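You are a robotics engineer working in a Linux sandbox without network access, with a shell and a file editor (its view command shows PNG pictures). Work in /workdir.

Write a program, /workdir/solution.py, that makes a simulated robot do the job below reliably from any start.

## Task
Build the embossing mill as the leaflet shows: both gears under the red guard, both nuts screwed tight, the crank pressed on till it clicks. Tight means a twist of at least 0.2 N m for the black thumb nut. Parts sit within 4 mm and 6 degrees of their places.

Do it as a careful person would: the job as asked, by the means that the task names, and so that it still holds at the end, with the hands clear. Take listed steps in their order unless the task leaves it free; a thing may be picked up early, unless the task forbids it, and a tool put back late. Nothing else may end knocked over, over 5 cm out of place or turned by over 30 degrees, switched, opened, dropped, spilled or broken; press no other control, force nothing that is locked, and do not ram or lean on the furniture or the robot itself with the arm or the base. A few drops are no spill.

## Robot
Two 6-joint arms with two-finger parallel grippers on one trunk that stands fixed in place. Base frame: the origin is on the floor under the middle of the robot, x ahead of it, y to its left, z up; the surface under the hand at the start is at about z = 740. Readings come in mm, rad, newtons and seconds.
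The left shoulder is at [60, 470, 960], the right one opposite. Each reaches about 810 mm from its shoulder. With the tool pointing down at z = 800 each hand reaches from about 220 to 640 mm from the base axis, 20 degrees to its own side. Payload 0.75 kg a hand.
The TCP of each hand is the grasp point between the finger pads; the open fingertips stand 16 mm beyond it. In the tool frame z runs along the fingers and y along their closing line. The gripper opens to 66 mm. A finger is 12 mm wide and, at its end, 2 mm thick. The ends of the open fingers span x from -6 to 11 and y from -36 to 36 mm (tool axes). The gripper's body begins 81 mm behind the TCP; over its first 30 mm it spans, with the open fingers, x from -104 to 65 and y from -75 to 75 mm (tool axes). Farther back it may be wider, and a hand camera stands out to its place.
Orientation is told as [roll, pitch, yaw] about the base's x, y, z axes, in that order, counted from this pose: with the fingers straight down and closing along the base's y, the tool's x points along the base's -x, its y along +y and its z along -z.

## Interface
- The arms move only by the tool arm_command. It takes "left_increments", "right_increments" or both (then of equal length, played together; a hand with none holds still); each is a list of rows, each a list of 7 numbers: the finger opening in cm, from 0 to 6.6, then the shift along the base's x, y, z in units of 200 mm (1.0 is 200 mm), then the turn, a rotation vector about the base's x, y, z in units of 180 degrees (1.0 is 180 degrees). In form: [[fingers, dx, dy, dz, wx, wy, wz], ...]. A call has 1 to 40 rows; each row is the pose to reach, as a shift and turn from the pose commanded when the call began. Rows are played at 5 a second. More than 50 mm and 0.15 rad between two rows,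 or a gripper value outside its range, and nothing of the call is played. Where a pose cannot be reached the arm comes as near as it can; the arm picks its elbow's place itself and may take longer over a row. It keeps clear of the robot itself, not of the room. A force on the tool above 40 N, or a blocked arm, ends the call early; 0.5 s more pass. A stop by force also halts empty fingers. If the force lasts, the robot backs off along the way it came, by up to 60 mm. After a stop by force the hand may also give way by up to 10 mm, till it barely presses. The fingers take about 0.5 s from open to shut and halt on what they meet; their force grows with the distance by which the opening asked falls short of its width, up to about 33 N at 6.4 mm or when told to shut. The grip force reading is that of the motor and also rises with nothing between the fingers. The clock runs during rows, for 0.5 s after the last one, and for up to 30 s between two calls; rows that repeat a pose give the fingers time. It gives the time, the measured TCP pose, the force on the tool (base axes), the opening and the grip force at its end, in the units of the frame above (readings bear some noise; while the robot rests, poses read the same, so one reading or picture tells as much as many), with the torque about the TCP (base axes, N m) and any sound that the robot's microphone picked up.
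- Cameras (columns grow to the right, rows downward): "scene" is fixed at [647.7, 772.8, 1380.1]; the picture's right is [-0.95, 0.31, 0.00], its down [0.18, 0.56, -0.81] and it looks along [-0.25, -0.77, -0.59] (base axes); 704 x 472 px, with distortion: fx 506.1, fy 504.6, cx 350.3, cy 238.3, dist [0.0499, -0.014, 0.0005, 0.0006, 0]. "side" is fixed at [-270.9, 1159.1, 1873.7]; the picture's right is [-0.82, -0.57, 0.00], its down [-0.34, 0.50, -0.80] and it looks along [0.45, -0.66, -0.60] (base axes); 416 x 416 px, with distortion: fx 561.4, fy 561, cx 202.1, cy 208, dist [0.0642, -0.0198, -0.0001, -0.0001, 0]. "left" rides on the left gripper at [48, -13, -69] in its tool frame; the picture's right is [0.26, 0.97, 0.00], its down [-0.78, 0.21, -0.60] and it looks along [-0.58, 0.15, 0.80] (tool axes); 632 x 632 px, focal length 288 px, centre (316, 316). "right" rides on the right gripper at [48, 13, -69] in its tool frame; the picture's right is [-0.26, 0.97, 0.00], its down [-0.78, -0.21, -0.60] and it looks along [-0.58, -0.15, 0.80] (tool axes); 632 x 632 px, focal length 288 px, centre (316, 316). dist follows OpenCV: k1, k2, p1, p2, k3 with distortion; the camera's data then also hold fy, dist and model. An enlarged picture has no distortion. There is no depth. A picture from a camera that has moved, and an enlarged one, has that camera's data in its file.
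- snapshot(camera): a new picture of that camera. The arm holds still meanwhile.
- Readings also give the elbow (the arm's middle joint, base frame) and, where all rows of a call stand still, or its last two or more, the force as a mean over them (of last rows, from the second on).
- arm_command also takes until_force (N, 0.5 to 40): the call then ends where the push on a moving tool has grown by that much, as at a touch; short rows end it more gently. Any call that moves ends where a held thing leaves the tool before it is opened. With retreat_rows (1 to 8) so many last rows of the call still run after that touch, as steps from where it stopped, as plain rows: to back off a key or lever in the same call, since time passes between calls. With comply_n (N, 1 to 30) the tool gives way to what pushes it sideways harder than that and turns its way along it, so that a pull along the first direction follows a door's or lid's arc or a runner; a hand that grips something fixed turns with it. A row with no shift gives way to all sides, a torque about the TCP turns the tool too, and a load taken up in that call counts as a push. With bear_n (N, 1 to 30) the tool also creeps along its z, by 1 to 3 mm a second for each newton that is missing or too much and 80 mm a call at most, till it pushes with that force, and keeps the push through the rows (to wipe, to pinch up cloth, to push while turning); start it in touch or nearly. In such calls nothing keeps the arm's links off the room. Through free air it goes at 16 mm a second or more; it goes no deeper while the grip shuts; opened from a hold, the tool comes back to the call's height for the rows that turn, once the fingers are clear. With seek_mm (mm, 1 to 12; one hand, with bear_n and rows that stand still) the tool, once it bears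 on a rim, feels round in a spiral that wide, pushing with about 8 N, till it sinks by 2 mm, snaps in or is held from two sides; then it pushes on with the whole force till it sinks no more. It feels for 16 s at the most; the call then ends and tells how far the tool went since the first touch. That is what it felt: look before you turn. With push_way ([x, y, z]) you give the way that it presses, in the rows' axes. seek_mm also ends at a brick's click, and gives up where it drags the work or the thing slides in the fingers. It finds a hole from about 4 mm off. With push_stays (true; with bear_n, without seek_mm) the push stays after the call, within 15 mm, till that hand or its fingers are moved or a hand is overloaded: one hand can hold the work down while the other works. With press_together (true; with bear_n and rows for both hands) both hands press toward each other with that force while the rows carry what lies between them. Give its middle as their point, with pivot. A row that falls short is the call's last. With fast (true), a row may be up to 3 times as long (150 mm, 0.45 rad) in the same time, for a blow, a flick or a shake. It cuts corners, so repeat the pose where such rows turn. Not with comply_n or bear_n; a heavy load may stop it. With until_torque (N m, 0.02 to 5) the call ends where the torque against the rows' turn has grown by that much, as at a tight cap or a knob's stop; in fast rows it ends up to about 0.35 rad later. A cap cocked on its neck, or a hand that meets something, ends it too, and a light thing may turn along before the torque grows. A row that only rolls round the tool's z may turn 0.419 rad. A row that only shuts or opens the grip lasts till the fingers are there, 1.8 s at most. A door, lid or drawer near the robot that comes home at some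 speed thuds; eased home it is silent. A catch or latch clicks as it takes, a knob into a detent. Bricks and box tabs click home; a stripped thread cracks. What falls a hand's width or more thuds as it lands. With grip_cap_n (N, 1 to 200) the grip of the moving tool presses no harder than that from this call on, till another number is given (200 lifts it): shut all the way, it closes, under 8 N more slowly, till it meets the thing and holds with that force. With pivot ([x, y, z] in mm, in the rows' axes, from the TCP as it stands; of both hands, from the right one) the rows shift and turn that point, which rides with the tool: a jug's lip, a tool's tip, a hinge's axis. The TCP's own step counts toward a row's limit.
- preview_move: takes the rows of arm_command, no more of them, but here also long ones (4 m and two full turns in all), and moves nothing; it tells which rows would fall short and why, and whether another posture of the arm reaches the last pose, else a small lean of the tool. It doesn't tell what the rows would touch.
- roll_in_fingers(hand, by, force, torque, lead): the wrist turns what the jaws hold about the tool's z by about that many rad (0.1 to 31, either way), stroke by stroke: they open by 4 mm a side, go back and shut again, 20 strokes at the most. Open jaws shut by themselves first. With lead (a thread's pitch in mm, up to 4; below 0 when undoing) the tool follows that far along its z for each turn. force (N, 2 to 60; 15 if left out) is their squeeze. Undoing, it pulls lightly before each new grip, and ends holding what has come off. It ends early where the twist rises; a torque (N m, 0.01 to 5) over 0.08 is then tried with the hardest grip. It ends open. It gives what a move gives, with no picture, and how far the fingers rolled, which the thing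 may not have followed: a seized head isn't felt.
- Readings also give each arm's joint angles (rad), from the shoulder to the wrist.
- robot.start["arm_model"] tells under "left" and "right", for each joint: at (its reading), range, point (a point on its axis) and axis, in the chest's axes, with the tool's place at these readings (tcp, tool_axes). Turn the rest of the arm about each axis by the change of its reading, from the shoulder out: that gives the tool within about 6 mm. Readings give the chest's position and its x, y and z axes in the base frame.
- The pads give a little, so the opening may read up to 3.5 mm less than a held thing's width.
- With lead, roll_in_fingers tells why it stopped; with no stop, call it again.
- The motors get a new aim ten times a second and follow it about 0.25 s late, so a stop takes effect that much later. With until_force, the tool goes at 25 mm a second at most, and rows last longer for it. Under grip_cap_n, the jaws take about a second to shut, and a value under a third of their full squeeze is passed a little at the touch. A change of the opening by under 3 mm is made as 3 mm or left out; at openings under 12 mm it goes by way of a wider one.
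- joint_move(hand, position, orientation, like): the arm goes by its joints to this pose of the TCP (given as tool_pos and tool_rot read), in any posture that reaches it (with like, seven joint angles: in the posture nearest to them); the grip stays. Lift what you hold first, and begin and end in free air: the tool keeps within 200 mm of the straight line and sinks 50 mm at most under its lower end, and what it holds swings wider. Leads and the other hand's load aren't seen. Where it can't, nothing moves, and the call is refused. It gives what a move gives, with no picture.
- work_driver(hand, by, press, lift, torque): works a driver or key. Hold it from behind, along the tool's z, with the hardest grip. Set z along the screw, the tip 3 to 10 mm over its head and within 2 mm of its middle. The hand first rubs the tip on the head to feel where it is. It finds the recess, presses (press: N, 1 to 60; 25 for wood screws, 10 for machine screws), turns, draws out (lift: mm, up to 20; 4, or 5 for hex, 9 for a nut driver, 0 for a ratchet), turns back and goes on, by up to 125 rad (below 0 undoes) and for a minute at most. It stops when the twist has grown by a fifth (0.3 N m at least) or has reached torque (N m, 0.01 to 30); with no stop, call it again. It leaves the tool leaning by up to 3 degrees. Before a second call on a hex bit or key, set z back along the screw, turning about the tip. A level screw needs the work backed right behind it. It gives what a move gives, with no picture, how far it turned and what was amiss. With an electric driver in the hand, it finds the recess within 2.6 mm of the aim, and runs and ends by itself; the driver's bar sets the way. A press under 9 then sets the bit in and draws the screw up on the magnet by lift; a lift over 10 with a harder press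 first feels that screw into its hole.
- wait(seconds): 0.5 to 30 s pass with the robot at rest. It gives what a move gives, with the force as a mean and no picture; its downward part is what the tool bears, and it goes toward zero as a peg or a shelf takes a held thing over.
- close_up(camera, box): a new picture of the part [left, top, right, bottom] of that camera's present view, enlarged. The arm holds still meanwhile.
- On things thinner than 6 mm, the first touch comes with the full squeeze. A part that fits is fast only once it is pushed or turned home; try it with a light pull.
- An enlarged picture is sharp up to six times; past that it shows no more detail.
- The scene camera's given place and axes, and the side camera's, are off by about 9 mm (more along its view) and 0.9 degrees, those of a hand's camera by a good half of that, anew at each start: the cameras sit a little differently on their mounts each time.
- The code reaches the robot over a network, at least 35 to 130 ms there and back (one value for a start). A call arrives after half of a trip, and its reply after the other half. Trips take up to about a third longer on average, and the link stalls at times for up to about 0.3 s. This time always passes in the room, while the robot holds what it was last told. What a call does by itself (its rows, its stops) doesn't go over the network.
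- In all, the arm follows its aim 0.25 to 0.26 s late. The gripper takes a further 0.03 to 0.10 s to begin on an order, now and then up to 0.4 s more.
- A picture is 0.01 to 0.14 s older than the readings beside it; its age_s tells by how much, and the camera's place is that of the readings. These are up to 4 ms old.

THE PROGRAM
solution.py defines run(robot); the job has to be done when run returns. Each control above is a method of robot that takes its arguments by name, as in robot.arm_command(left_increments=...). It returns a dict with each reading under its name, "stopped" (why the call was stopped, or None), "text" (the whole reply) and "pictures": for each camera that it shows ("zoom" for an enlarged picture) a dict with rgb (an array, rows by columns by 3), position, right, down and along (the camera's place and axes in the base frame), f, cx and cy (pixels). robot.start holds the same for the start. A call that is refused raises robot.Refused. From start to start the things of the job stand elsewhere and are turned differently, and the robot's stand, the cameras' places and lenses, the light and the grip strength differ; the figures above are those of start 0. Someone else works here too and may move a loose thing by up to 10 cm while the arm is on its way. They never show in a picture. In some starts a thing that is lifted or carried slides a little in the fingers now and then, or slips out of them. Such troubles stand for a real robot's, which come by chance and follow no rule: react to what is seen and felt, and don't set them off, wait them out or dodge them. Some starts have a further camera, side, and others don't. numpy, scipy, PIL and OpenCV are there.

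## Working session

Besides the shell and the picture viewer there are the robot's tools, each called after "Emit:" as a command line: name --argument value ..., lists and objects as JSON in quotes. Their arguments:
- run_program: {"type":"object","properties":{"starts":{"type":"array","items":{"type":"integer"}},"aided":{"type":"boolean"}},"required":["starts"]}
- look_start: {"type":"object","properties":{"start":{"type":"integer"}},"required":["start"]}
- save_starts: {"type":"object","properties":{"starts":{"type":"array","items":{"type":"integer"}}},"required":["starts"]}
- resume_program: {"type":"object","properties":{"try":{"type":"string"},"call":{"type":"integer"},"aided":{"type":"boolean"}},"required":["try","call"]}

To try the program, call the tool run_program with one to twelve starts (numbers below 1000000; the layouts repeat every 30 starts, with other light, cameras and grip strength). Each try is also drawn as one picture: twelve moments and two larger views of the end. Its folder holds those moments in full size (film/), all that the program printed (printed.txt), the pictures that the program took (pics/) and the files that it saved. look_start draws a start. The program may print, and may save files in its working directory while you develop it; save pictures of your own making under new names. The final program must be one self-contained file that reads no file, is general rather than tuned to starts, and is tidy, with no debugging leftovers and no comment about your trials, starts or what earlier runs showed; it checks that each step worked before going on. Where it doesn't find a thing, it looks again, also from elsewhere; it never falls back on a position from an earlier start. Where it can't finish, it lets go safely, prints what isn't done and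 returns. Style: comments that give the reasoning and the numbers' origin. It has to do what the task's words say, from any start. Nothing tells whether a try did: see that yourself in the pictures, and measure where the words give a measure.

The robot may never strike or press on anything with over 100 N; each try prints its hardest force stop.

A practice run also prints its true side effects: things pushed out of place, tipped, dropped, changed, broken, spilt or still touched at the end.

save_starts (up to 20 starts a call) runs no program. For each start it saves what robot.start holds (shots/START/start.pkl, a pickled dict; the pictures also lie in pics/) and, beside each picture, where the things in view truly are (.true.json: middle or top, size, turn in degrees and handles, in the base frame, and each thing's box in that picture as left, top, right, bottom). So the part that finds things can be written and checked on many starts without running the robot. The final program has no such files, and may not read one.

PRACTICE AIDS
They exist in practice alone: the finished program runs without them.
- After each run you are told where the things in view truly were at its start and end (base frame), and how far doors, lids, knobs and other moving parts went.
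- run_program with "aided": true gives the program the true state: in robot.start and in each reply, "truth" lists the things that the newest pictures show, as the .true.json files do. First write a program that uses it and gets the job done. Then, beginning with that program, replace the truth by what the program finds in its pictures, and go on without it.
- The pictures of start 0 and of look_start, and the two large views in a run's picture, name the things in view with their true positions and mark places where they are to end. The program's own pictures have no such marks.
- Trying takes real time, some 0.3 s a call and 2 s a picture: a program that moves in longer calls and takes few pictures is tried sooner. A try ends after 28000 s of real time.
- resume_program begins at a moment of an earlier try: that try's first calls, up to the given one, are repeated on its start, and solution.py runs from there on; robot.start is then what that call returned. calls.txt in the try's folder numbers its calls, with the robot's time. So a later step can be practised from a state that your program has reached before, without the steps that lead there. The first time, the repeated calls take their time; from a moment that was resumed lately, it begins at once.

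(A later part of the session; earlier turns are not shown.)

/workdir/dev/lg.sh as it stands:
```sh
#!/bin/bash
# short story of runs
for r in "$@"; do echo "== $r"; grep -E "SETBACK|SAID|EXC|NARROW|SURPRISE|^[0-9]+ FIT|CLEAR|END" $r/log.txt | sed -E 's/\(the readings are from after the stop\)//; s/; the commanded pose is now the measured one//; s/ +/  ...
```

Emit:
run_program --starts '[180,182,183,184,188,190,191,192,200,205]'

```text
start 180: the program ran to its end; ended at 1466 s after 921 calls; force stops 0; side effects: none; picture: runs/035_start180/film.png
truly, at the start (base frame, mm): mill base middle [494.0, 2.0, 798.0], turned -119.0 degrees; bronze bearing middle [295.0, 151.0, 747.0], turned -53.0 degrees; bronze bearing middle [556.0, 299.0, 755.0], turned 61.0 degrees; black spacer bearing middle [460.0, 300.0, 763.0], turned -48.0 degrees; black spacer bearing middle [553.0, 247.0, 763.0], turned 152.0 degrees; white top bearing middle [343.0, 201.0, 749.0], turned -89.0 degrees; white top bearing middle [636.0, 158.0, 757.0], turned -129.0 degrees; plain steel roller middle [427.0, -254.0, 769.0], turned 165.0 degrees; engraved brass roller middle [489.0, -280.0, 769.0], turned 165.0 degrees; top plate middle [578.0, -285.0, 760.0], turned -105.0 degrees; feed table middle [632.0, 356.0, 778.0], turned -89.0 degrees; feed table middle [633.0, 261.0, 778.0], turned -89.0 degrees; gear guard middle [562.0, 371.0, 797.0], turned 109.0 degrees; black thumb nut middle [447.0, 395.0, 755.0], turned -108.0 degrees; black thumb nut middle [585.0, 157.0, 755.0], turned -58.0 degrees; crank middle [543.0, -411.0, 758.0], turned -15.0 degrees
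truly, at the end (base frame, mm): mill base middle [335.0, 19.0, 798.0], turned -91.0 degrees; bronze bearing middle [334.0, -36.0, 783.0], turned 89.0 degrees; bronze bearing middle [336.0, 53.0, 783.0], turned 89.0 degrees; black spacer bearing middle [334.0, -35.0, 805.0], turned -91.0 degrees; black spacer bearing middle [336.0, 53.0, 805.0], turned 89.0 degrees; white top bearing middle [334.0, -35.0, 830.0], turned -91.0 degrees; white top bearing middle [336.0, 53.0, 830.0], turned -91.0 degrees; plain steel roller middle [334.0, 15.0, 790.0], turned -1.0 degrees; engraved brass roller middle [334.0, 7.0, 821.0], turned 179.0 degrees; top plate middle [335.0, 9.0, 844.0], turned -91.0 degrees; feed table middle [384.0, 8.0, 775.0], turned 89.0 degrees; feed table middle [285.0, 10.0, 775.0], turned -91.0 degrees; gear guard middle [336.0, 75.0, 794.0], turned -91.0 degrees; black thumb nut middle [352.0, -36.0, 855.0], turned -46.0 degrees; black thumb nut middle [317.0, 53.0, 855.0], turned -87.0 degrees; crank middle [333.0, -78.0, 797.0], turned -1.0 degrees
The embossing mill is built.

start 182: the program ran to its end; ended at 1304 s after 845 calls; force stops 0; side effects: none; picture: runs/035_start182/film.png
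truly, at the start (base frame, mm): mill base middle [486.0, -26.0, 798.0], turned 91.0 degrees; bronze bearing middle [352.0, 161.0, 752.0], turned -32.0 degrees; bronze bearing middle [532.0, 269.0, 755.0], turned 164.0 degrees; black spacer bearing middle [427.0, 228.0, 763.0], turned 135.0 degrees; black spacer bearing middle [522.0, 331.0, 763.0], turned -166.0 degrees; white top bearing middle [293.0, 258.0, 749.0], turned -139.0 degrees; white top bearing middle [535.0, 405.0, 754.0], turned -179.0 degrees; plain steel roller middle [409.0, -282.0, 769.0], turned -179.0 degrees; engraved brass roller middle [476.0, -289.0, 769.0], turned -179.0 degrees; top plate middle [563.0, -269.0, 760.0], turned -89.0 degrees; feed table middle [664.0, 358.0, 755.0], turned 97.0 degrees; feed table middle [466.0, 162.0, 778.0], turned -171.0 degrees; gear guard middle [609.0, 141.0, 797.0], turned -102.0 degrees; black thumb nut middle [352.0, 265.0, 751.0], turned -91.0 degrees; black thumb nut middle [544.0, 167.0, 755.0], turned -148.0 degrees; crank middle [565.0, -400.0, 758.0], turned 1.0 degrees
truly, at the end (base frame, mm): mill base middle [326.0, -5.0, 798.0], turned -89.0 degrees; bronze bearing middle [325.0, 30.0, 783.0], turned 91.0 degrees; bronze bearing middle [327.0, -59.0, 783.0], turned -89.0 degrees; black spacer bearing middle [327.0, -59.0, 805.0], turned -89.0 degrees; black spacer bearing middle [326.0, 30.0, 805.0], turned -89.0 degrees; white top bearing middle [326.0, 30.0, 830.0], turned -89.0 degrees; white top bearing middle [327.0, -59.0, 830.0], turned 91.0 degrees; plain steel roller middle [326.0, -8.0, 790.0], turned -179.0 degrees; engraved brass roller middle [326.0, -17.0, 821.0], turned 1.0 degrees; top plate middle [326.0, -14.0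, 844.0], turned -90.0 degrees; feed table middle [276.0, -16.0, 775.0], turned -89.0 degrees; feed table middle [376.0, -14.0, 775.0], turned -89.0 degrees; gear guard middle [325.0, 52.0, 794.0], turned -89.0 degrees; black thumb nut middle [344.0, -58.0, 855.0], turned -154.0 degrees; black thumb nut middle [307.0, 29.0, 855.0], turned 159.0 degrees; crank middle [328.0, -102.0, 797.0], turned 1.0 degrees
The embossing mill is built.

start 183: the program ran to its end; ended at 2489 s after 1442 calls; force stops 0; side effects: none; picture: runs/035_start183/film.png
truly, at the start (base frame, mm): mill base middle [451.0, 15.0, 798.0], turned 40.0 degrees; bronze bearing middle [391.0, 156.0, 747.0], turned -15.0 degrees; bronze bearing middle [589.0, 247.0, 755.0], turned -50.0 degrees; black spacer bearing middle [252.0, 144.0, 755.0], turned 31.0 degrees; black spacer bearing middle [547.0, 239.0, 763.0], turned 3.0 degrees; white top bearing middle [485.0, 271.0, 757.0], turned 8.0 degrees; white top bearing middle [548.0, 316.0, 757.0], turned 59.0 degrees; plain steel roller middle [432.0, -261.0, 769.0], turned 173.0 degrees; engraved brass roller middle [498.0, -279.0, 769.0], turned 173.0 degrees; top plate middle [587.0, -271.0, 760.0], turned -97.0 degrees; feed table middle [642.0, 361.0, 778.0], turned -87.0 degrees; feed table middle [678.0, 273.0, 778.0], turned -110.0 degrees; gear guard middle [665.0, 80.0, 749.0], turned -143.0 degrees; black thumb nut middle [302.0, 167.0, 747.0], turned 120.0 degrees; black thumb nut middle [537.0, 398.0, 755.0], turned -44.0 degrees; crank middle [569.0, -401.0, 758.0], turned -7.0 degrees
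truly, at the end (base frame, mm): mill base middle [303.0, 7.0, 798.0], turned -89.0 degrees; bronze bearing middle [305.0, -47.0, 783.0], turned 91.0 degrees; bronze bearing middle [303.0, 41.0, 783.0], turned -88.0 degrees; black spacer bearing middle [303.0, 41.0, 805.0], turned 92.0 degrees; black spacer bearing middle [305.0, -47.0, 805.0], turned 91.0 degrees; white top bearing middle [303.0, 41.0, 830.0], turned 92.0 degrees; white top bearing middle [305.0, -47.0, 830.0], turned 91.0 degrees; plain steel roller middle [303.0, 3.0, 790.0], turned -178.0 degrees; engraved brass roller middle [304.0, -6.0, 821.0], turned -178.0 degrees; top plate middle [304.0, -3.0, 844.0], turned -88.0 degrees; feed table middle [306.0, 231.0, 770.0], turned -135.0 degrees; feed table middle [678.0, 274.0, 778.0], turned -110.0 degrees; gear guard middle [302.0, 64.0, 794.0], turned -88.0 degrees; black thumb nut middle [284.0, 41.0, 855.0], turned 161.0 degrees; black thumb nut middle [323.0, -46.0, 855.0], turned 140.0 degrees; crank middle [569.0, -401.0, 758.0], turned -7.0 degrees
Stopped, because it does not go in. Not done: table, table, crank.

start 184: the program ran to its end; ended at 1381 s after 825 calls; force stops 1, the hardest at 40 N; side effects: none; picture: runs/035_start184/film.png
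truly, at the start (base frame, mm): mill base middle [470.0, -26.0, 798.0], turned -65.0 degrees; bronze bearing middle [432.0, 142.0, 755.0], turned -48.0 degrees; bronze bearing middle [513.0, 125.0, 752.0], turned 146.0 degrees; black spacer bearing middle [387.0, 188.0, 750.0], turned 50.0 degrees; black spacer bearing middle [528.0, 402.0, 760.0], turned -47.0 degrees; white top bearing middle [466.0, 248.0, 757.0], turned -37.0 degrees; white top bearing middle [543.0, 316.0, 757.0], turned -55.0 degrees; plain steel roller middle [456.0, -251.0, 769.0], turned 179.0 degrees; engraved brass roller middle [523.0, -261.0, 769.0], turned 179.0 degrees; top plate middle [611.0, -244.0, 760.0], turned -91.0 degrees; feed table middle [727.0, 284.0, 760.0], turned 11.0 degrees; feed table middle [580.0, 235.0, 778.0], turned -83.0 degrees; gear guard middle [687.0, 214.0, 754.0], turned 155.0 degrees; black thumb nut middle [465.0, 375.0, 755.0], turned 130.0 degrees; black thumb nut middle [490.0, 191.0, 755.0], turned -48.0 degrees; crank middle [608.0, -374.0, 758.0], turned -1.0 degrees
truly, at the end (base frame, mm): mill base middle [337.0, 12.0, 798.0], turned -92.0 degrees; bronze bearing middle [336.0, -43.0, 783.0], turned 88.0 degrees; bronze bearing middle [338.0, 46.0, 783.0], turned -91.0 degrees; black spacer bearing middle [338.0, 46.0, 805.0], turned 89.0 degrees; black spacer bearing middle [335.0, -43.0, 805.0], turned -92.0 degrees; white top bearing middle [338.0, 45.0, 830.0], turned -92.0 degrees; white top bearing middle [335.0, -43.0, 830.0], turned -92.0 degrees; plain steel roller middle [337.0, 6.0, 790.0], turned -1.0 degrees; engraved brass roller middle [336.0, -4.0, 821.0], turned 178.0 degrees; top plate middle [337.0, 2.0, 844.0],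 turned -91.0 degrees; feed table middle [727.0, 284.0, 760.0], turned 11.0 degrees; feed table middle [294.0, 237.0, 770.0], turned -136.0 degrees; gear guard middle [339.0, 446.0, 789.0], turned -1.0 degrees; black thumb nut middle [320.0, 46.0, 855.0], turned 97.0 degrees; black thumb nut middle [353.0, -43.0, 855.0], turned 64.0 degrees; crank middle [608.0, -375.0, 758.0], turned -1.0 degrees
Stopped, because it is not where it was. Not done: guard, table, table, crank.

start 188: the program ran to its end; ended at 1497 s after 989 calls; force stops 1, the hardest at 40 N; side effects: none; picture: runs/035_start188/film.png
truly, at the start (base frame, mm): mill base middle [406.0, 3.0, 798.0], turned 56.0 degrees; bronze bearing middle [305.0, 250.0, 747.0], turned 41.0 degrees; bronze bearing middle [478.0, 209.0, 755.0], turned -173.0 degrees; black spacer bearing middle [389.0, 275.0, 763.0], turned -82.0 degrees; black spacer bearing middle [532.0, 209.0, 763.0], turned 1.0 degrees; white top bearing middle [298.0, 138.0, 749.0], turned -93.0 degrees; white top bearing middle [447.0, 139.0, 757.0], turned -138.0 degrees; plain steel roller middle [401.0, -286.0, 769.0], turned -179.0 degrees; engraved brass roller middle [468.0, -293.0, 769.0], turned -179.0 degrees; top plate middle [555.0, -272.0, 760.0], turned -89.0 degrees; feed table middle [546.0, 439.0, 755.0], turned 10.0 degrees; feed table middle [518.0, 308.0, 778.0], turned -75.0 degrees; gear guard middle [592.0, 217.0, 765.0], turned 105.0 degrees; black thumb nut middle [411.0, 382.0, 755.0], turned -70.0 degrees; black thumb nut middle [473.0, 388.0, 755.0], turned -113.0 degrees; crank middle [557.0, -403.0, 758.0], turned 1.0 degrees
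truly, at the end (base frame, mm): mill base middle [301.0, -17.0, 798.0], turned -89.0 degrees; bronze bearing middle [302.0, -71.0, 783.0], turned 91.0 degrees; black spacer bearing middle [302.0, -71.0, 805.0], turned 91.0 degrees; black spacer bearing middle [301.0, 18.0, 805.0], turned 91.0 degrees; white top bearing middle [302.0, -71.0, 830.0], turned -89.0 degrees; plain steel roller middle [301.0, -20.0, 790.0], turned -179.0 degrees; engraved brass roller middle [301.0, -29.0, 821.0], turned -179.0 degrees; top plate middle [302.0, -27.0, 844.0], turned -89.0 degrees; feed table middle [251.0, -28.0, 775.0], turned -89.0 degrees; feed table middle [352.0, -26.0, 775.0], turned 91.0 degrees; gear guard middle [300.0, 40.0, 794.0], turned -89.0 degrees; black thumb nut middle [282.0, 17.0, 855.0], turned -126.0 degrees; black thumb nut middle [320.0, -70.0, 855.0], turned -138.0 degrees; crank middle [304.0, -114.0, 797.0], turned 2.0 degrees; mill roller board middle [497.0, -324.0, 756.0], turned -89.0 degrees; mill bearing board middle [490.0, 265.0, 751.0], turned -90.0 degrees
The embossing mill is built.

start 190: the program ran to its end; ended at 1019 s after 616 calls; force stops 1, the hardest at 40 N; side effects: none; picture: runs/035_start190/film.png
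truly, at the start (base frame, mm): mill base middle [562.0, -46.0, 798.0], turned 80.0 degrees; bronze bearing middle [419.0, 150.0, 755.0], turned 23.0 degrees; bronze bearing middle [553.0, 179.0, 755.0], turned -22.0 degrees; black spacer bearing middle [342.0, 134.0, 755.0], turned 34.0 degrees; black spacer bearing middle [564.0, 121.0, 760.0], turned 147.0 degrees; white top bearing middle [426.0, 234.0, 757.0], turned 22.0 degrees; white top bearing middle [542.0, 379.0, 757.0], turned 37.0 degrees; plain steel roller middle [471.0, -259.0, 769.0], turned 179.0 degrees; engraved brass roller middle [538.0, -269.0, 769.0], turned 179.0 degrees; top plate middle [626.0, -252.0, 760.0], turned -91.0 degrees; feed table middle [656.0, 442.0, 755.0], turned -173.0 degrees; feed table middle [669.0, 225.0, 778.0], turned -153.0 degrees; gear guard middle [515.0, 246.0, 797.0], turned 116.0 degrees; black thumb nut middle [364.0, 238.0, 747.0], turned 165.0 degrees; black thumb nut middle [573.0, 256.0, 755.0], turned -79.0 degrees; crank middle [622.0, -383.0, 758.0], turned -1.0 degrees
truly, at the end (base frame, mm): mill base middle [318.0, 12.0, 798.0], turned -87.0 degrees; bronze bearing middle [321.0, -42.0, 783.0], turned 93.0 degrees; bronze bearing middle [316.0, 46.0, 783.0], turned -87.0 degrees; black spacer bearing middle [321.0, -42.0, 805.0], turned -87.0 degrees; black spacer bearing middle [316.0, 46.0, 805.0], turned -87.0 degrees; white top bearing middle [316.0, 46.0, 830.0], turned 93.0 degrees; white top bearing middle [321.0, -42.0, 830.0], turned 93.0 degrees; plain steel roller middle [318.0, 8.0, 790.0], turned 3.0 degrees; engraved brass roller middle [318.0, -1.0, 821.0], turned -177.0 degrees; top plate middle [319.0, 3.0, 844.0], turned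 -87.0 degrees; feed table middle [656.0, 442.0, 755.0], turned -173.0 degrees; feed table middle [669.0, 225.0, 778.0], turned -153.0 degrees; gear guard middle [515.0, 246.0, 797.0], turned 116.0 degrees; black thumb nut middle [339.0, -41.0, 855.0], turned -119.0 degrees; black thumb nut middle [573.0, 256.0, 755.0], turned -79.0 degrees; crank middle [625.0, -383.0, 758.0], turned -1.0 degrees
  r = _umath_linalg.det(a, signature=signature)
EXC

start 191: the program ran to its end; ended at 1605 s after 996 calls; force stops 0; side effects: none; picture: runs/035_start191/film.png
truly, at the start (base frame, mm): mill base middle [553.0, -4.0, 798.0], turned -108.0 degrees; bronze bearing middle [322.0, 133.0, 747.0], turned -94.0 degrees; bronze bearing middle [552.0, 156.0, 755.0], turned -127.0 degrees; black spacer bearing middle [449.0, 127.0, 760.0], turned -23.0 degrees; black spacer bearing middle [575.0, 343.0, 763.0], turned -124.0 degrees; white top bearing middle [435.0, 252.0, 757.0], turned 69.0 degrees; white top bearing middle [562.0, 415.0, 750.0], turned -55.0 degrees; plain steel roller middle [465.0, -258.0, 769.0], turned 172.0 degrees; engraved brass roller middle [530.0, -276.0, 769.0], turned 172.0 degrees; top plate middle [619.0, -270.0, 760.0], turned -98.0 degrees; feed table middle [673.0, 375.0, 778.0], turned 66.0 degrees; feed table middle [602.0, 246.0, 778.0], turned -163.0 degrees; gear guard middle [707.0, 235.0, 749.0], turned -109.0 degrees; black thumb nut middle [440.0, 206.0, 755.0], turned 105.0 degrees; black thumb nut middle [531.0, 241.0, 755.0], turned -80.0 degrees; crank middle [599.0, -400.0, 758.0], turned -8.0 degrees
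truly, at the end (base frame, mm): mill base middle [335.0, 23.0, 798.0], turned -87.0 degrees; bronze bearing middle [334.0, 57.0, 783.0], turned -87.0 degrees; bronze bearing middle [339.0, -32.0, 783.0], turned -87.0 degrees; black spacer bearing middle [334.0, 57.0, 805.0], turned -87.0 degrees; black spacer bearing middle [339.0, -31.0, 805.0], turned -87.0 degrees; white top bearing middle [339.0, -31.0, 830.0], turned 93.0 degrees; white top bearing middle [333.0, 57.0, 830.0], turned 93.0 degrees; plain steel roller middle [336.0, 19.0, 790.0], turned 3.0 degrees; engraved brass roller middle [336.0, 11.0, 821.0], turned -177.0 degrees; top plate middle [336.0, 13.0, 844.0], turned -86.0 degrees; feed table middle [286.0, 10.0, 775.0], turned -86.0 degrees; feed table middle [386.0, 15.0, 775.0], turned -87.0 degrees; gear guard middle [332.0, 79.0, 794.0], turned -87.0 degrees; black thumb nut middle [357.0, -30.0, 855.0], turned 169.0 degrees; black thumb nut middle [315.0, 55.0, 855.0], turned -129.0 degrees; crank middle [341.0, -74.0, 797.0], turned 175.0 degrees
The embossing mill is built.

start 192: the program ran to its end; ended at 1655 s after 1100 calls; force stops 1, the hardest at 40 N; side effects: none; picture: runs/035_start192/film.png
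truly, at the start (base frame, mm): mill base middle [619.0, -111.0, 798.0], turned 1.0 degrees; bronze bearing middle [461.0, 86.0, 755.0], turned 93.0 degrees; bronze bearing middle [605.0, 160.0, 755.0], turned -161.0 degrees; black spacer bearing middle [359.0, 109.0, 755.0], turned -13.0 degrees; black spacer bearing middle [568.0, 293.0, 763.0], turned -25.0 degrees; white top bearing middle [487.0, 251.0, 757.0], turned -6.0 degrees; white top bearing middle [544.0, 347.0, 756.0], turned 153.0 degrees; plain steel roller middle [484.0, -304.0, 769.0], turned 175.0 degrees; engraved brass roller middle [550.0, -319.0, 769.0], turned 175.0 degrees; top plate middle [638.0, -307.0, 760.0], turned -95.0 degrees; feed table middle [647.0, 380.0, 755.0], turned 0.0 degrees; feed table middle [763.0, 282.0, 755.0], turned -81.0 degrees; gear guard middle [573.0, 235.0, 797.0], turned 0.0 degrees; black thumb nut middle [414.0, 79.0, 747.0], turned 123.0 degrees; black thumb nut middle [629.0, 257.0, 755.0], turned -107.0 degrees; crank middle [626.0, -437.0, 758.0], turned -5.0 degrees
truly, at the end (base frame, mm): mill base middle [317.0, 4.0, 798.0], turned -84.0 degrees; bronze bearing middle [322.0, -50.0, 783.0], turned 96.0 degrees; bronze bearing middle [313.0, 38.0, 783.0], turned -84.0 degrees; black spacer bearing middle [313.0, 38.0, 805.0], turned 96.0 degrees; black spacer bearing middle [322.0, -50.0, 805.0], turned -84.0 degrees; white top bearing middle [313.0, 38.0, 830.0], turned 96.0 degrees; white top bearing middle [322.0, -50.0, 830.0], turned 96.0 degrees; plain steel roller middle [317.0, 0.0, 790.0], turned -174.0 degrees; engraved brass roller middle [318.0, -8.0, 821.0], turned -174.0 degrees; top plate middle [318.0, -6.0, 844.0], turned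 -84.0 degrees; feed table middle [368.0, -1.0, 775.0], turned 96.0 degrees; feed table middle [268.0, -11.0, 775.0], turned 96.0 degrees; gear guard middle [311.0, 60.0, 794.0], turned -84.0 degrees; black thumb nut middle [295.0, 36.0, 855.0], turned 122.0 degrees; black thumb nut middle [340.0, -48.0, 855.0], turned 80.0 degrees; crank middle [325.0, -93.0, 797.0], turned -175.0 degrees
The embossing mill is built.

start 200: the program ran to its end; ended at 801 s after 510 calls; force stops 2, the hardest at 40 N; side effects: none; picture: runs/035_start200/film.png
truly, at the start (base frame, mm): mill base middle [452.0, -113.0, 798.0], turned -107.0 degrees; bronze bearing middle [400.0, 97.0, 755.0], turned 127.0 degrees; bronze bearing middle [601.0, 27.0, 753.0], turned 169.0 degrees; black spacer bearing middle [433.0, 288.0, 763.0], turned -179.0 degrees; black spacer bearing middle [561.0, 68.0, 763.0], turned 96.0 degrees; white top bearing middle [462.0, 224.0, 757.0], turned -172.0 degrees; white top bearing middle [503.0, 147.0, 757.0], turned -110.0 degrees; plain steel roller middle [436.0, -353.0, 769.0], turned -179.0 degrees; engraved brass roller middle [503.0, -361.0, 769.0], turned -179.0 degrees; top plate middle [590.0, -340.0, 760.0], turned -89.0 degrees; feed table middle [574.0, 290.0, 778.0], turned 57.0 degrees; feed table middle [591.0, 187.0, 778.0], turned -29.0 degrees; gear guard middle [401.0, 53.0, 757.0], turned -142.0 degrees; black thumb nut middle [316.0, 81.0, 747.0], turned 140.0 degrees; black thumb nut middle [504.0, 296.0, 755.0], turned 80.0 degrees; crank middle [592.0, -471.0, 758.0], turned 1.0 degrees
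truly, at the end (base frame, mm): mill base middle [301.0, 20.0, 798.0], turned -90.0 degrees; bronze bearing middle [301.0, -34.0, 783.0], turned 90.0 degrees; bronze bearing middle [594.0, 31.0, 747.0], turned -147.0 degrees; black spacer bearing middle [426.0, 351.0, 763.0], turned 175.0 degrees; black spacer bearing middle [344.0, 316.0, 755.0], turned -115.0 degrees; white top bearing middle [449.0, 282.0, 757.0], turned -178.0 degrees; white top bearing middle [482.0, 200.0, 757.0], turned -115.0 degrees; plain steel roller middle [436.0, -353.0, 769.0], turned -179.0 degrees; engraved brass roller middle [503.0, -361.0, 769.0], turned -179.0 degrees; top plate middle [590.0, -340.0, 760.0], turned -89.0 degrees; feed table middle [568.0, 337.0, 778.0], turned 50.0 degrees; feed table middle [574.0, 232.0, 778.0], turned -35.0 degrees; gear guard middle [292.0, 238.0, 749.0], turned -45.0 degrees; black thumb nut middle [323.0, 398.0, 747.0], turned -174.0 degrees; black thumb nut middle [498.0, 351.0, 755.0], turned 74.0 degrees; crank middle [592.0, -471.0, 758.0], turned 1.0 degrees
Stopped, because no grip reaches the part. Not done: bronze, steel, spacer, spacer, brass, white, white, plate, nut, nut, guard, table, table, crank.

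start 205: the program ran to its end; ended at 1402 s after 951 calls; force stops 0; side effects: none; picture: runs/035_start205/film.png
truly, at the start (base frame, mm): mill base middle [465.0, -42.0, 798.0], turned -59.0 degrees; bronze bearing middle [424.0, 104.0, 755.0], turned -102.0 degrees; bronze bearing middle [495.0, 169.0, 755.0], turned -175.0 degrees; black spacer bearing middle [298.0, 118.0, 755.0], turned 22.0 degrees; black spacer bearing middle [613.0, 80.0, 760.0], turned 152.0 degrees; white top bearing middle [445.0, 245.0, 757.0], turned -90.0 degrees; white top bearing middle [510.0, 245.0, 757.0], turned -90.0 degrees; plain steel roller middle [457.0, -273.0, 769.0], turned 159.0 degrees; engraved brass roller middle [517.0, -305.0, 769.0], turned 159.0 degrees; top plate middle [605.0, -318.0, 760.0], turned -111.0 degrees; feed table middle [713.0, 284.0, 760.0], turned -28.0 degrees; feed table middle [564.0, 238.0, 778.0], turned 100.0 degrees; gear guard middle [563.0, 156.0, 797.0], turned 40.0 degrees; black thumb nut middle [470.0, 293.0, 755.0], turned -174.0 degrees; black thumb nut middle [514.0, 355.0, 749.0], turned 85.0 degrees; crank middle [558.0, -440.0, 758.0], turned -21.0 degrees
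truly, at the end (base frame, mm): mill base middle [299.0, 14.0, 798.0], turned -89.0 degrees; bronze bearing middle [300.0, -40.0, 783.0], turned -89.0 degrees; bronze bearing middle [299.0, 49.0, 783.0], turned 91.0 degrees; black spacer bearing middle [300.0, -40.0, 805.0], turned 91.0 degrees; black spacer bearing middle [299.0, 49.0, 805.0], turned -89.0 degrees; white top bearing middle [299.0, 49.0, 830.0], turned -89.0 degrees; white top bearing middle [300.0, -40.0, 830.0], turned -89.0 degrees; plain steel roller middle [300.0, 10.0, 790.0], turned 1.0 degrees; engraved brass roller middle [299.0, 2.0, 821.0], turned -179.0 degrees; top plate middle [300.0, 5.0, 844.0], turned -89.0 degrees; feed table middle [249.0, 3.0, 775.0], turned 91.0 degrees; feed table middle [350.0, 5.0, 775.0], turned -89.0 degrees; gear guard middle [298.0, 71.0, 794.0], turned -89.0 degrees; black thumb nut middle [318.0, -39.0, 855.0], turned -83.0 degrees; black thumb nut middle [281.0, 48.0, 855.0], turned -31.0 degrees; crank middle [299.0, -83.0, 797.0], turned -180.0 degrees
The embossing mill is built.
```

```bash
cd /workdir && dev/lg.sh runs/035_start18[0238] runs/035_start190 | cut -c1-140 | head -150
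```

```text
== runs/035_start180
6 SURPRISE 93.13 0.8 
8 SURPRISE 38.76 0.76 
10 SURPRISE 40.84 0.73 
108 CLEAR bronze 2.55 left [310.0 450.0 746.9] 
169 NARROW 0.96 [20.0, 7.735515763609442] 
178 NARROW 8.22 [5.139205005571284, 8.990657806396484] 
223  the left tool went since the first touch: [-0.5, 0.6, -61.6] | (left hand): it sank and bears again, or is held from two sides 
272 SETBACK it is not where it was @fill>bring>pick>check_place
412  the left tool went since the first touch: [-0.3, 0.1, -5.6] | (left hand): it sank and bears again, or is held from two sides 
469  (left hand): the held thing left the tool 
469 SETBACK the nut is not on its stud @fill>bring>fit>screw>screw>regrip
720 FIT it does not go in 
721 SETBACK it does not go in @fill>bring>fit>insert>tip_in
775 FIT it does not go in 
776 SETBACK it does not go in @fill>bring>fit>insert>tip_in
896  heard: snap 
900 NARROW 2.4 [17.101057052612305, 20.0] 
921 END 1466.4 cpu 211 
surveyed:108@211 dragged:167@318 bronze:198@363 bronze:229@413 steel:268@462 spacer:309@506 spacer:336@542 brass:359@575 white:384@605 white
== runs/035_start182
140 NARROW 1.02 [15.819969177246094, 11.940315246582031] 
276  the left tool went since the first touch: [-1.4, 1.9, -13.8] | (left hand): it sank and bears again, or is held from two sides 
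341 NARROW 7.68 [16.43704893619747, 8.925426483154297] 
680 NARROW 1.24 [20.0, 12.985708314587775] 
688 NARROW 9.64 [-1.248246192932129, 20.0] 
812  heard: snap 
816 NARROW 0.4 [18.828092575073242, 20.0] 
845 END 1304.0 cpu 197 
surveyed:91@158 dragged:171@324 bronze:203@366 bronze:224@396 steel:250@429 spacer:284@481 spacer:306@510 brass:331@541 white:356@573 white:
== runs/035_start183
98 CLEAR spacer 2.0 left [310.0 360.0 755.5] 
311  the left tool went since the first touch: [0.7, 0.7, -47.2] 
656 SETBACK it is not where it was @fill>bring>shove>find_again
   x3
739 NARROW 1.42 [11.3128662109375, 20.0] 
821 FIT it does not go in 
822 SETBACK it does not go in @fill>bring>fit>insert>tip_in
874 FIT it does not go in 
875 SETBACK it does not go in @fill>bring>fit>insert>tip_in
926 FIT it does not go in 
927 SETBACK it does not go in @fill>bring>fit>insert>tip_in
977 FIT it does not go in 
978 SETBACK it does not go in @fill>bring>fit>insert>tip_in
1029 FIT it does not go in 
1030 SETBACK it does not go in @fill>bring>fit>insert>tip_in
1080 FIT it does not go in 
1081 SETBACK it does not go in @fill>bring>fit>insert>tip_in
1130 FIT it does not go in 
1131 SETBACK it does not go in @fill>bring>fit>insert>tip_in
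1180 FIT it does not go in 
1181 SETBACK it does not go in @fill>bring>fit>insert>tip_in
1232 FIT it does not go in 
1233 SETBACK it does not go in @fill>bring>fit>insert>tip_in
1282 FIT it does not go in 
1283 SETBACK it does not go in @fill>bring>fit>insert>tip_in
1336 FIT it does not go in 
1337 SETBACK it does not go in @fill>bring>fit>insert>tip_in
1384 FIT it does not go in 
1385 SETBACK it does not go in @fill>bring>fit>insert>tip_in
1432 FIT it does not go in 
1433 SETBACK it does not go in @fill>bring>fit>insert>tip_in
1442 END 2489.3 cpu 286 
surveyed:98@198 dragged:206@400 bronze:233@438 bronze:259@473 steel:285@509 spacer:317@562 spacer:338@589 brass:364@625 white:386@655 white:
== runs/035_start188
87 CLEAR white 2.04 left [460.0 450.0 749.0] 
95 NARROW 10.31 [20.0, 3.3162266901221074] 
207  (right hand): the force on the tool passed its limit at 40 N 
306 NARROW 0.1 [20.0, 11.019123077392578] 
380  the left tool went since the first touch: [0.6, 1.4, -48.0] | (left hand): it sank and bears again, or is held from two sides 
396 NARROW 0.07 [20.0, 11.019123077392578] 
456 NARROW 11.17 [3.1220964961626123, 8.925426483154297] 
525 NARROW 3.88 [20.0, 9.477779388427734] 
532 NARROW 1.89 [10.3652655683245, 20.0] 
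774 NARROW 3.61 [15.129406929016113, 9.165393840920842] 
853  (left hand): the held thing left the tool 
853 SETBACK it slipped out of the fingers @fill>bring>pick>see_held
878 NARROW 5.33 [5.441623687744141, 20.0] 
956  heard: snap 
960 NARROW 2.1 [18.757577896118164, 20.0] 
989 END 1497.2 cpu 184 
surveyed:87@140 dragged:238@420 bronze:267@456 bronze:295@491 steel:323@528 spacer:357@574 spacer:386@618 brass:411@652 white:448@697 white:
== runs/035_start190
128 CLEAR spacer 2.0 left [270.0 210.0 755.5] 
194  (left hand): the force on the tool passed its limit at 40 N 
256  the left tool went since the first touch: [-1.4, 1.2, -53.9] 
289  the left tool went since the first touch: [-0.7, 0.4, -56.2] 
343 SURPRISE 39.38 0.67 
363 NARROW 5.76 [20.0, 20.0] 
370 NARROW 9.68 [20.0, 4.767644794720127] 
378 NARROW 5.34 [6.685444044337942, 8.5] 
390  the left tool went since the first touch: [1.1, 0.1, -28.7] | (left hand): it sank and bears again, or is held from two sides 
447  the left tool went since the first touch: [-0.2, 1.1, -16.6] | (left hand): it sank and bears again, or is held from two sides 
616 EXC 
616 END 1019.2 cpu 185 
surveyed:128@236 dragged:232@437 bronze:264@493 bronze:297@543 steel:330@587 spacer:355@622 spacer:400@691 brass:425@725 white:453@768 white
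```

```bash
cd /workdir && dev/lg.sh runs/035_start184 runs/035_start19[12] runs/035_start20[05] | cut -c1-140 | head -120; tail -22 runs/035_start190/log.txt | cut -c1-160
```

```text
== runs/035_start184
195 NARROW 0.68 [4.919468695279213, 20.0] 
666 SETBACK it is not where it was @fill>bring>shove>find_again
709 NARROW 27.98 [20.0, 11.690682161103606] 
709 SETBACK there is no clear way @fill>bring>pick>approach>travel>route
711 NARROW 1.38 [20.0, 15.516031261622594] 
719 NARROW 13.43 [14.753900594012201, 19.949996948242188] 
721  (left hand): the force on the tool passed its limit at 40 N 
721 SETBACK the arm was stopped on its way @fill>bring>fit>__init__>travel
722 NARROW 1.21 [0.8743438720703125, 20.0] 
760  the left tool went since the first touch: [2.7, 1.2, -0.3] 
764 FIT it sticks on its way in 
765 SETBACK it sticks on its way in @fill>bring>fit>insert>lower
771  heard: thud 
779 SETBACK the fingers did not close on it @fill>bring>pick>close_on
784 SETBACK there is no room for the fingers @fill>bring>pick
787 SETBACK it is not where it was @fill>bring>pick>check_place
817 NARROW 8.82 [20.0, 2.506679024558707] 
825 END 1380.9 cpu 222 
surveyed:101@186 dragged:144@268 bronze:180@321 bronze:222@382 steel:249@417 spacer:276@453 spacer:317@511 brass:340@544 white:372@585 white
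== runs/035_start191
79 CLEAR bronze 2.52 left [330.0 450.0 746.9] 
94 NARROW 0.78 [0.46158699099783007, 20.0] 
246 SETBACK it is not where it was @fill>bring>pick>check_place
305  the left tool went since the first touch: [-0.4, 0.6, -48.0] | (left hand): it sank and bears again, or is held from two sides 
456  the right tool went since the first touch: [0.0, 0.0, -4.0] | (right hand): it sank and bears again, or is held from two sides 
690 NARROW 1.77 [7.729788659157712, 20.0] 
692 NARROW 3.85 [20.0, 6.80920673173443] 
700 NARROW 7.31 [-10.484075502122096, 20.0] 
722 SETBACK it is not where it was @fill>bring>put_down>check_place
738 NARROW 8.95 [16.45552297466304, 20.0] 
823  the left tool went since the first touch: [0.5, -0.1, -3.5] 
827 FIT it sticks on its way in 
828 SETBACK it sticks on its way in @fill>bring>fit>insert>lower
829 NARROW 2.04 [20.0, 20.0] 
836 SETBACK it is not where it was @take_stock>free_hand>set_aside>put_down>check_place
960  heard: snap 
996 END 1605.4 cpu 207 
surveyed:79@155 dragged:164@317 bronze:187@348 bronze:208@377 steel:242@422 spacer:282@476 spacer:311@524 brass:344@569 white:369@600 white:
== runs/035_start192
87 CLEAR spacer 2.04 left [460.0 450.0 755.5] 
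96 NARROW 5.03 [20.0, 3.9710316598823283] 
103 CLEAR nut 2.0 left [350.0 240.0 747.0] 
200  (right hand): the force on the tool passed its limit at 40 N 
368 NARROW 5.12 [4.418662904569828, 8.5] 
516 NARROW 0.29 [6.399045944213867, 20.0] 
744 NARROW 5.25 [20.0, 2.286508786363356] 
751 NARROW 14.42 [1.2820338184535558, 5.042570996485438] 
795  the left tool went since the first touch: [1.5, -0.1, -12.7] | (left hand): it sank and bears again, or is held from two sides 
809 SETBACK it does not sit in its place @fill>bring>fit>check_seat
815 SETBACK it is not where it was @fill>bring>pick>check_place
857 NARROW 12.92 [15.802331924438477, 20.0] 
898 NARROW 5.58 [9.790936218998695, 20.0] 
902 SETBACK it is not where it was @fill>bring>shove>find_again
930 NARROW 10.1 [2.3978415606782164, 20.0] 
934 SETBACK it is not where it was @fill>bring>shove>find_again
962 NARROW 10.15 [9.864106156934213, 20.0] 
1013 SETBACK there is no room for the fingers @fill>bring>pick
1067  heard: snap 
1100 END 1654.6 cpu 212 
surveyed:87@124 dragged:232@373 bronze:261@411 bronze:302@464 steel:336@506 spacer:360@537 spacer:385@568 brass:409@600 white:432@628 white:
== runs/035_start200
130 CLEAR guard 2.02 left [325.0 205.0 749.4] 
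149 CLEAR nut 2.0 left [320.0 400.0 747.0] 
164 CLEAR bronze 2.5 left [530.0 430.0 746.9] 
202  (right hand): the force on the tool passed its limit at 40 N 
   x2
334  the left tool went since the first touch: [-0.5, 0.7, -61.6] | (left hand): it sank and bears again, or is held from two sides 
372 SETBACK it is not where it was @fill>bring>shove>find_again
   x2
414 SETBACK no grip reaches the part @fill>bring>choose_step
   x11
510 END 800.7 cpu 228 
surveyed:130@194 dragged:309@474 bronze:340@526 cpu 173 MB 268
== runs/035_start205
107 CLEAR spacer 2.04 left [440.0 450.0 755.5] 
117 NARROW 5.37 [20.0, 3.733695502657042] 
246 NARROW 0.99 [7.4698136596679685, 8.649993896484375] 
308 NARROW 8.26 [2.5215087336194983, 8.5] 
340 NARROW 5.23 [20.0, 15.5602932544709] 
429 NARROW 0.86 [16.527576446533203, 8.5] 
604 NARROW 9.14 [20.0, 5.894897922941368] 
697 NARROW 0.65 [19.308183913876746, 19.949996948242188] 
831  the right tool went since the first touch: [-3.8, 7.9, -1.1] | (right hand): it sank and bears again, or is held from two sides 
833 FIT it does not show in the fingers 
834 SETBACK it does not show in the fingers @fill>bring>fit>insert>enter>measure
885  heard: snap 
889 NARROW 4.7 [16.17289161682129, 20.0] 
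920 SETBACK it does not sit in its place @fill>fasten>check_seat
924 SETBACK there is no room for the fingers @fill>bring>pick
951 END 1401.8 cpu 161 
surveyed:107@154 dragged:209@337 bronze:237@373 bronze:267@415 steel:298@453 spacer:331@496 spacer:394@584 brass:417@615 white:452@658 white
612   TWISTS 0.58 [22.0 19.0 22.0 27.0 29.0 31.0 25.0 37.0 38.0 38.0 41.0 39.0 42.0 42.0 36.0 34.0 36.0 35.0 32.0 35.0 29.0 25.0 32.0 25.0 27.0 33.0 39.0 43.0 4
616 EXC 
  File "solution.py", line 1184, in route
    for t in np.linspace(0, 1, int(4 * arm.row_size(a, b)) + 2)[1:]:
                                       ~~~~~~~~~~~~^^^^^^
  File "solution.py", line 701, in row_size
    d = change(self.forward(a), self.forward(b))
  File "solution.py", line 75, in change
    return np.r_[B[:3, 3] - A[:3, 3], rot_log(B[:3, :3] @ A[:3, :3].T)]
                                      ~~~~~~~^^^^^^^^^^^^^^^^^^^^^^^^^
  File "solution.py", line 42, in rot_log
    return Rotation.from_matrix(R).as_rotvec()
           ~~~~~~~~~~~~~~~~~~~~^^^
  File "scipy/spatial/transform/_rotation.pyx", line 1159, in scipy.spatial.transform._rotation.Rotation.from_matrix
    u, s, vh = gufunc(a, signature=signature)
               ~~~~~~^^^^^^^^^^^^^^^^^^^^^^^^
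    raise LinAlgError("SVD did not converge")
numpy.linalg.LinAlgError: SVD did not converge
 
616 END 1019.2 cpu 185 
```

```bash
cd /workdir && grep -B12 "EXC" runs/035_start190/log.txt | cut -c1-200; tail -8 runs/035_start190/calls.txt; cat src/n_fastening.py | sed -n 1,85p
```

```text
562 see nut 0.62 174 [-0.9 -0.0  0.0] [-0.7  0.3  0.3] [335.6 -40.2 857.0] #239
563 settle [ 0.3 -0.6 -0.6] [-0.2  0.1  0.1] [ 1.1 -3.4  4.5 -3.3  0.1 -0.0]  
565   STROKE 2.67 5.19 25.2 0.04 [ 15.8 -26.7   4.0] [ 2.4  1.3 16.4]  
568 see nut 0.6 174 [-0.9 -0.0 -0.6] [-0.6  0.3 -0.2] [335.6 -40.2 855.6] #240
571   STROKE 1.3 5.19 25.0 0.06 [ 1.1 -2.2 -5.2] [ 1.4  2.1 17.0]  
574 see nut 0.65 175 [-1.0  0.0  0.4] [-0.6  0.7 -0.0] [335.5 -40.2 855.2] #241
575 settle [-0.6  1.6 -1.9] [ 0.3  0.3 -0.1] [ 1.0  1.8 -9.9 -1.3  1.3  2.0]  
576 settle [ 1.1  0.6 -0.4] [ 0.0 -0.2 -0.1] [ 1.0  1.8 -4.9  3.7  4.3  2.0]  
578     SAID arm_command stopped in row 19 (left hand): the torque grew by the amount asked; the commanded pose is now the measured one 
578   STROKE 0.86 2.19 25.2 -0.12 [-1.2  2.7  0.8] [ 3.5 -1.8 17.0] stopped in row 19 (left hand): the torque grew by the amount asked; th 
582 see nut 0.55 176 [0.4 0.6 0.1] [-0.4  0.2  0.5] [336.9 -39.6 854.9] #242
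612   TWISTS 0.58 [22.0 19.0 22.0 27.0 29.0 31.0 25.0 37.0 38.0 38.0 41.0 39.0 42.0 42.0 36.0 34.0 36.0 35.0 32.0 35.0 29.0 25.0 32.0 25.0 27.0 33.0 39.0 43.0 48.0] 
616 EXC 
609 1012.5 s arm_command
610 1013.5 s arm_command
611 1014.4 s arm_command
612 1015.4 s arm_command
613 1016.4 s arm_command
614 1017.6 s arm_command
615 1019.2 s arm_command
616 1019.3 s close_up
# ----------------------------------------------------------------------------------------
# Making fast: the nuts are screwed down, and the crank is pressed home.
# ----------------------------------------------------------------------------------------

PITCH = 1.0
STROKE = 2.6        # the wrist turns from -2.6 to 2.6 rad of its range of pi each way
NUT_OPENING = 36.0
TIGHT = 0.42        # N m: the 0.2 that is asked for, 0.1 for the wrist's friction, and a margin


class Screwing:
    """The fingertips' middle is 2.9 mm off the tool's axis, so the arm has to circle the nut's."""

    def __init__(self, hands, arm, seat, left):
        self.hands, self.arm, self.seat, self.nut = hands, arm, seat, seat.thing
        self.left = left            # how far the nut has yet to go down
        self.place()

    def place(self):
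        self.nut.fitted = shifted(self.seat.T, UP * self.left)
        self.nut.T, self.nut.cov = self.hands.base.T @ self.nut.fitted, spread((0.5, 0.5, 2), 1)

    def roll(self):
        return self.arm.q[5] * self.arm.sign

    def around(self, roll):
        """The tool's pose for gripping the nut with the wrist at this angle."""
        tips = self.nut.T[:3, 3] - 1.5 * UP
        plain = self.arm.solve(by_the_tips(tips, DOWN))[5] * self.arm.sign
        return by_the_tips(tips, DOWN @ rot_z(roll - plain))

    def look(self):
        self.place()
        if self.hands.see(self.arm, self.nut, 2) is not None:
            self.left = max(self.nut.T[2, 3] - TABLE_Z - self.seat.T[2, 3], 0)

    def regrip(self, roll, newtons):
        arm = self.arm
        arm.grip(NUT_OPENING)
        rolls = np.linspace(self.roll(), roll, int(abs(roll - self.roll()) / 0.38) + 2)[1:]
        arm.follow(arm.solve(np.array([self.around(r) for r in rolls])), hold=1, fast=True)
        self.look()
        if abs(change(arm.tool(), self.around(roll))[:3]).max() > 2.5:
            arm.settle(self.around(roll), 2.5)
        arm.grip(0, newtons)
        if not 21 < arm.gap < 29:
            raise Setback('the nut is not on its stud')

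    def stroke(self):
        """One turn of the wrist. True if the twist rose."""
        arm, start, T, axis = self.arm, self.roll(), self.arm.tool(), self.nut.T[:3, 3]
        turns = np.linspace(0, STROKE - start, int(abs(STROKE - start) / 0.38) + 2)[1:]
        path = arm.solve(np.array([pose(axis, rot_z(-turn)) @ pose(-axis) @ T for turn in turns]))
        stopped = arm.follow(path, hold=0, fast=self.left > 1.3, until_torque=0.12)     # gently as it comes to its seat
        note('  STROKE', self.left, self.roll() - start, arm.gap, arm.twist, arm.force, apply(inv(arm.tool()), axis), (stopped or '')[:70])
        self.left = max(self.left - PITCH * (self.roll() - start) / (2 * np.pi), 0)
        if stopped:
            arm.rest()
        return bool(stopped)

    def tighten(self):
        """Small steps of the wrist alone, with the full squeeze, till the twist is there."""
        arm = self.arm
        self.regrip(-1.0, 200)
        twists = []
        while len(twists) < 40 and not (len(twists) > 1 and np.mean(twists[-2:]) > TIGHT):
            arm.play([arm.aim + np.r_[np.zeros(5), 0.03 * arm.sign]] * 2)
            twists.append(arm.twist)
        note('  TWISTS', self.left, np.array(twists) * 100)
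        arm.follow([arm.q], hold=0)
        return np.mean(twists[-2:]) > TIGHT and self.left < 1.5

    def screw(self, gripped):
        """A light squeeze while running it down lets the nut centre itself between the pads."""
        for _ in range(16):         # the thread is 8.5 mm long, and a stroke makes 0.8
            if not gripped:
                self.regrip(-STROKE, 12)
            gripped, down = False, self.left < 0.2
            if (self.stroke() and self.left < 1.5 or down) and self.tighten():
                self.arm.grip(NUT_OPENING)
                self.nut.fitted = self.seat.T
                return
        raise Setback('the nut does not come tight')
```

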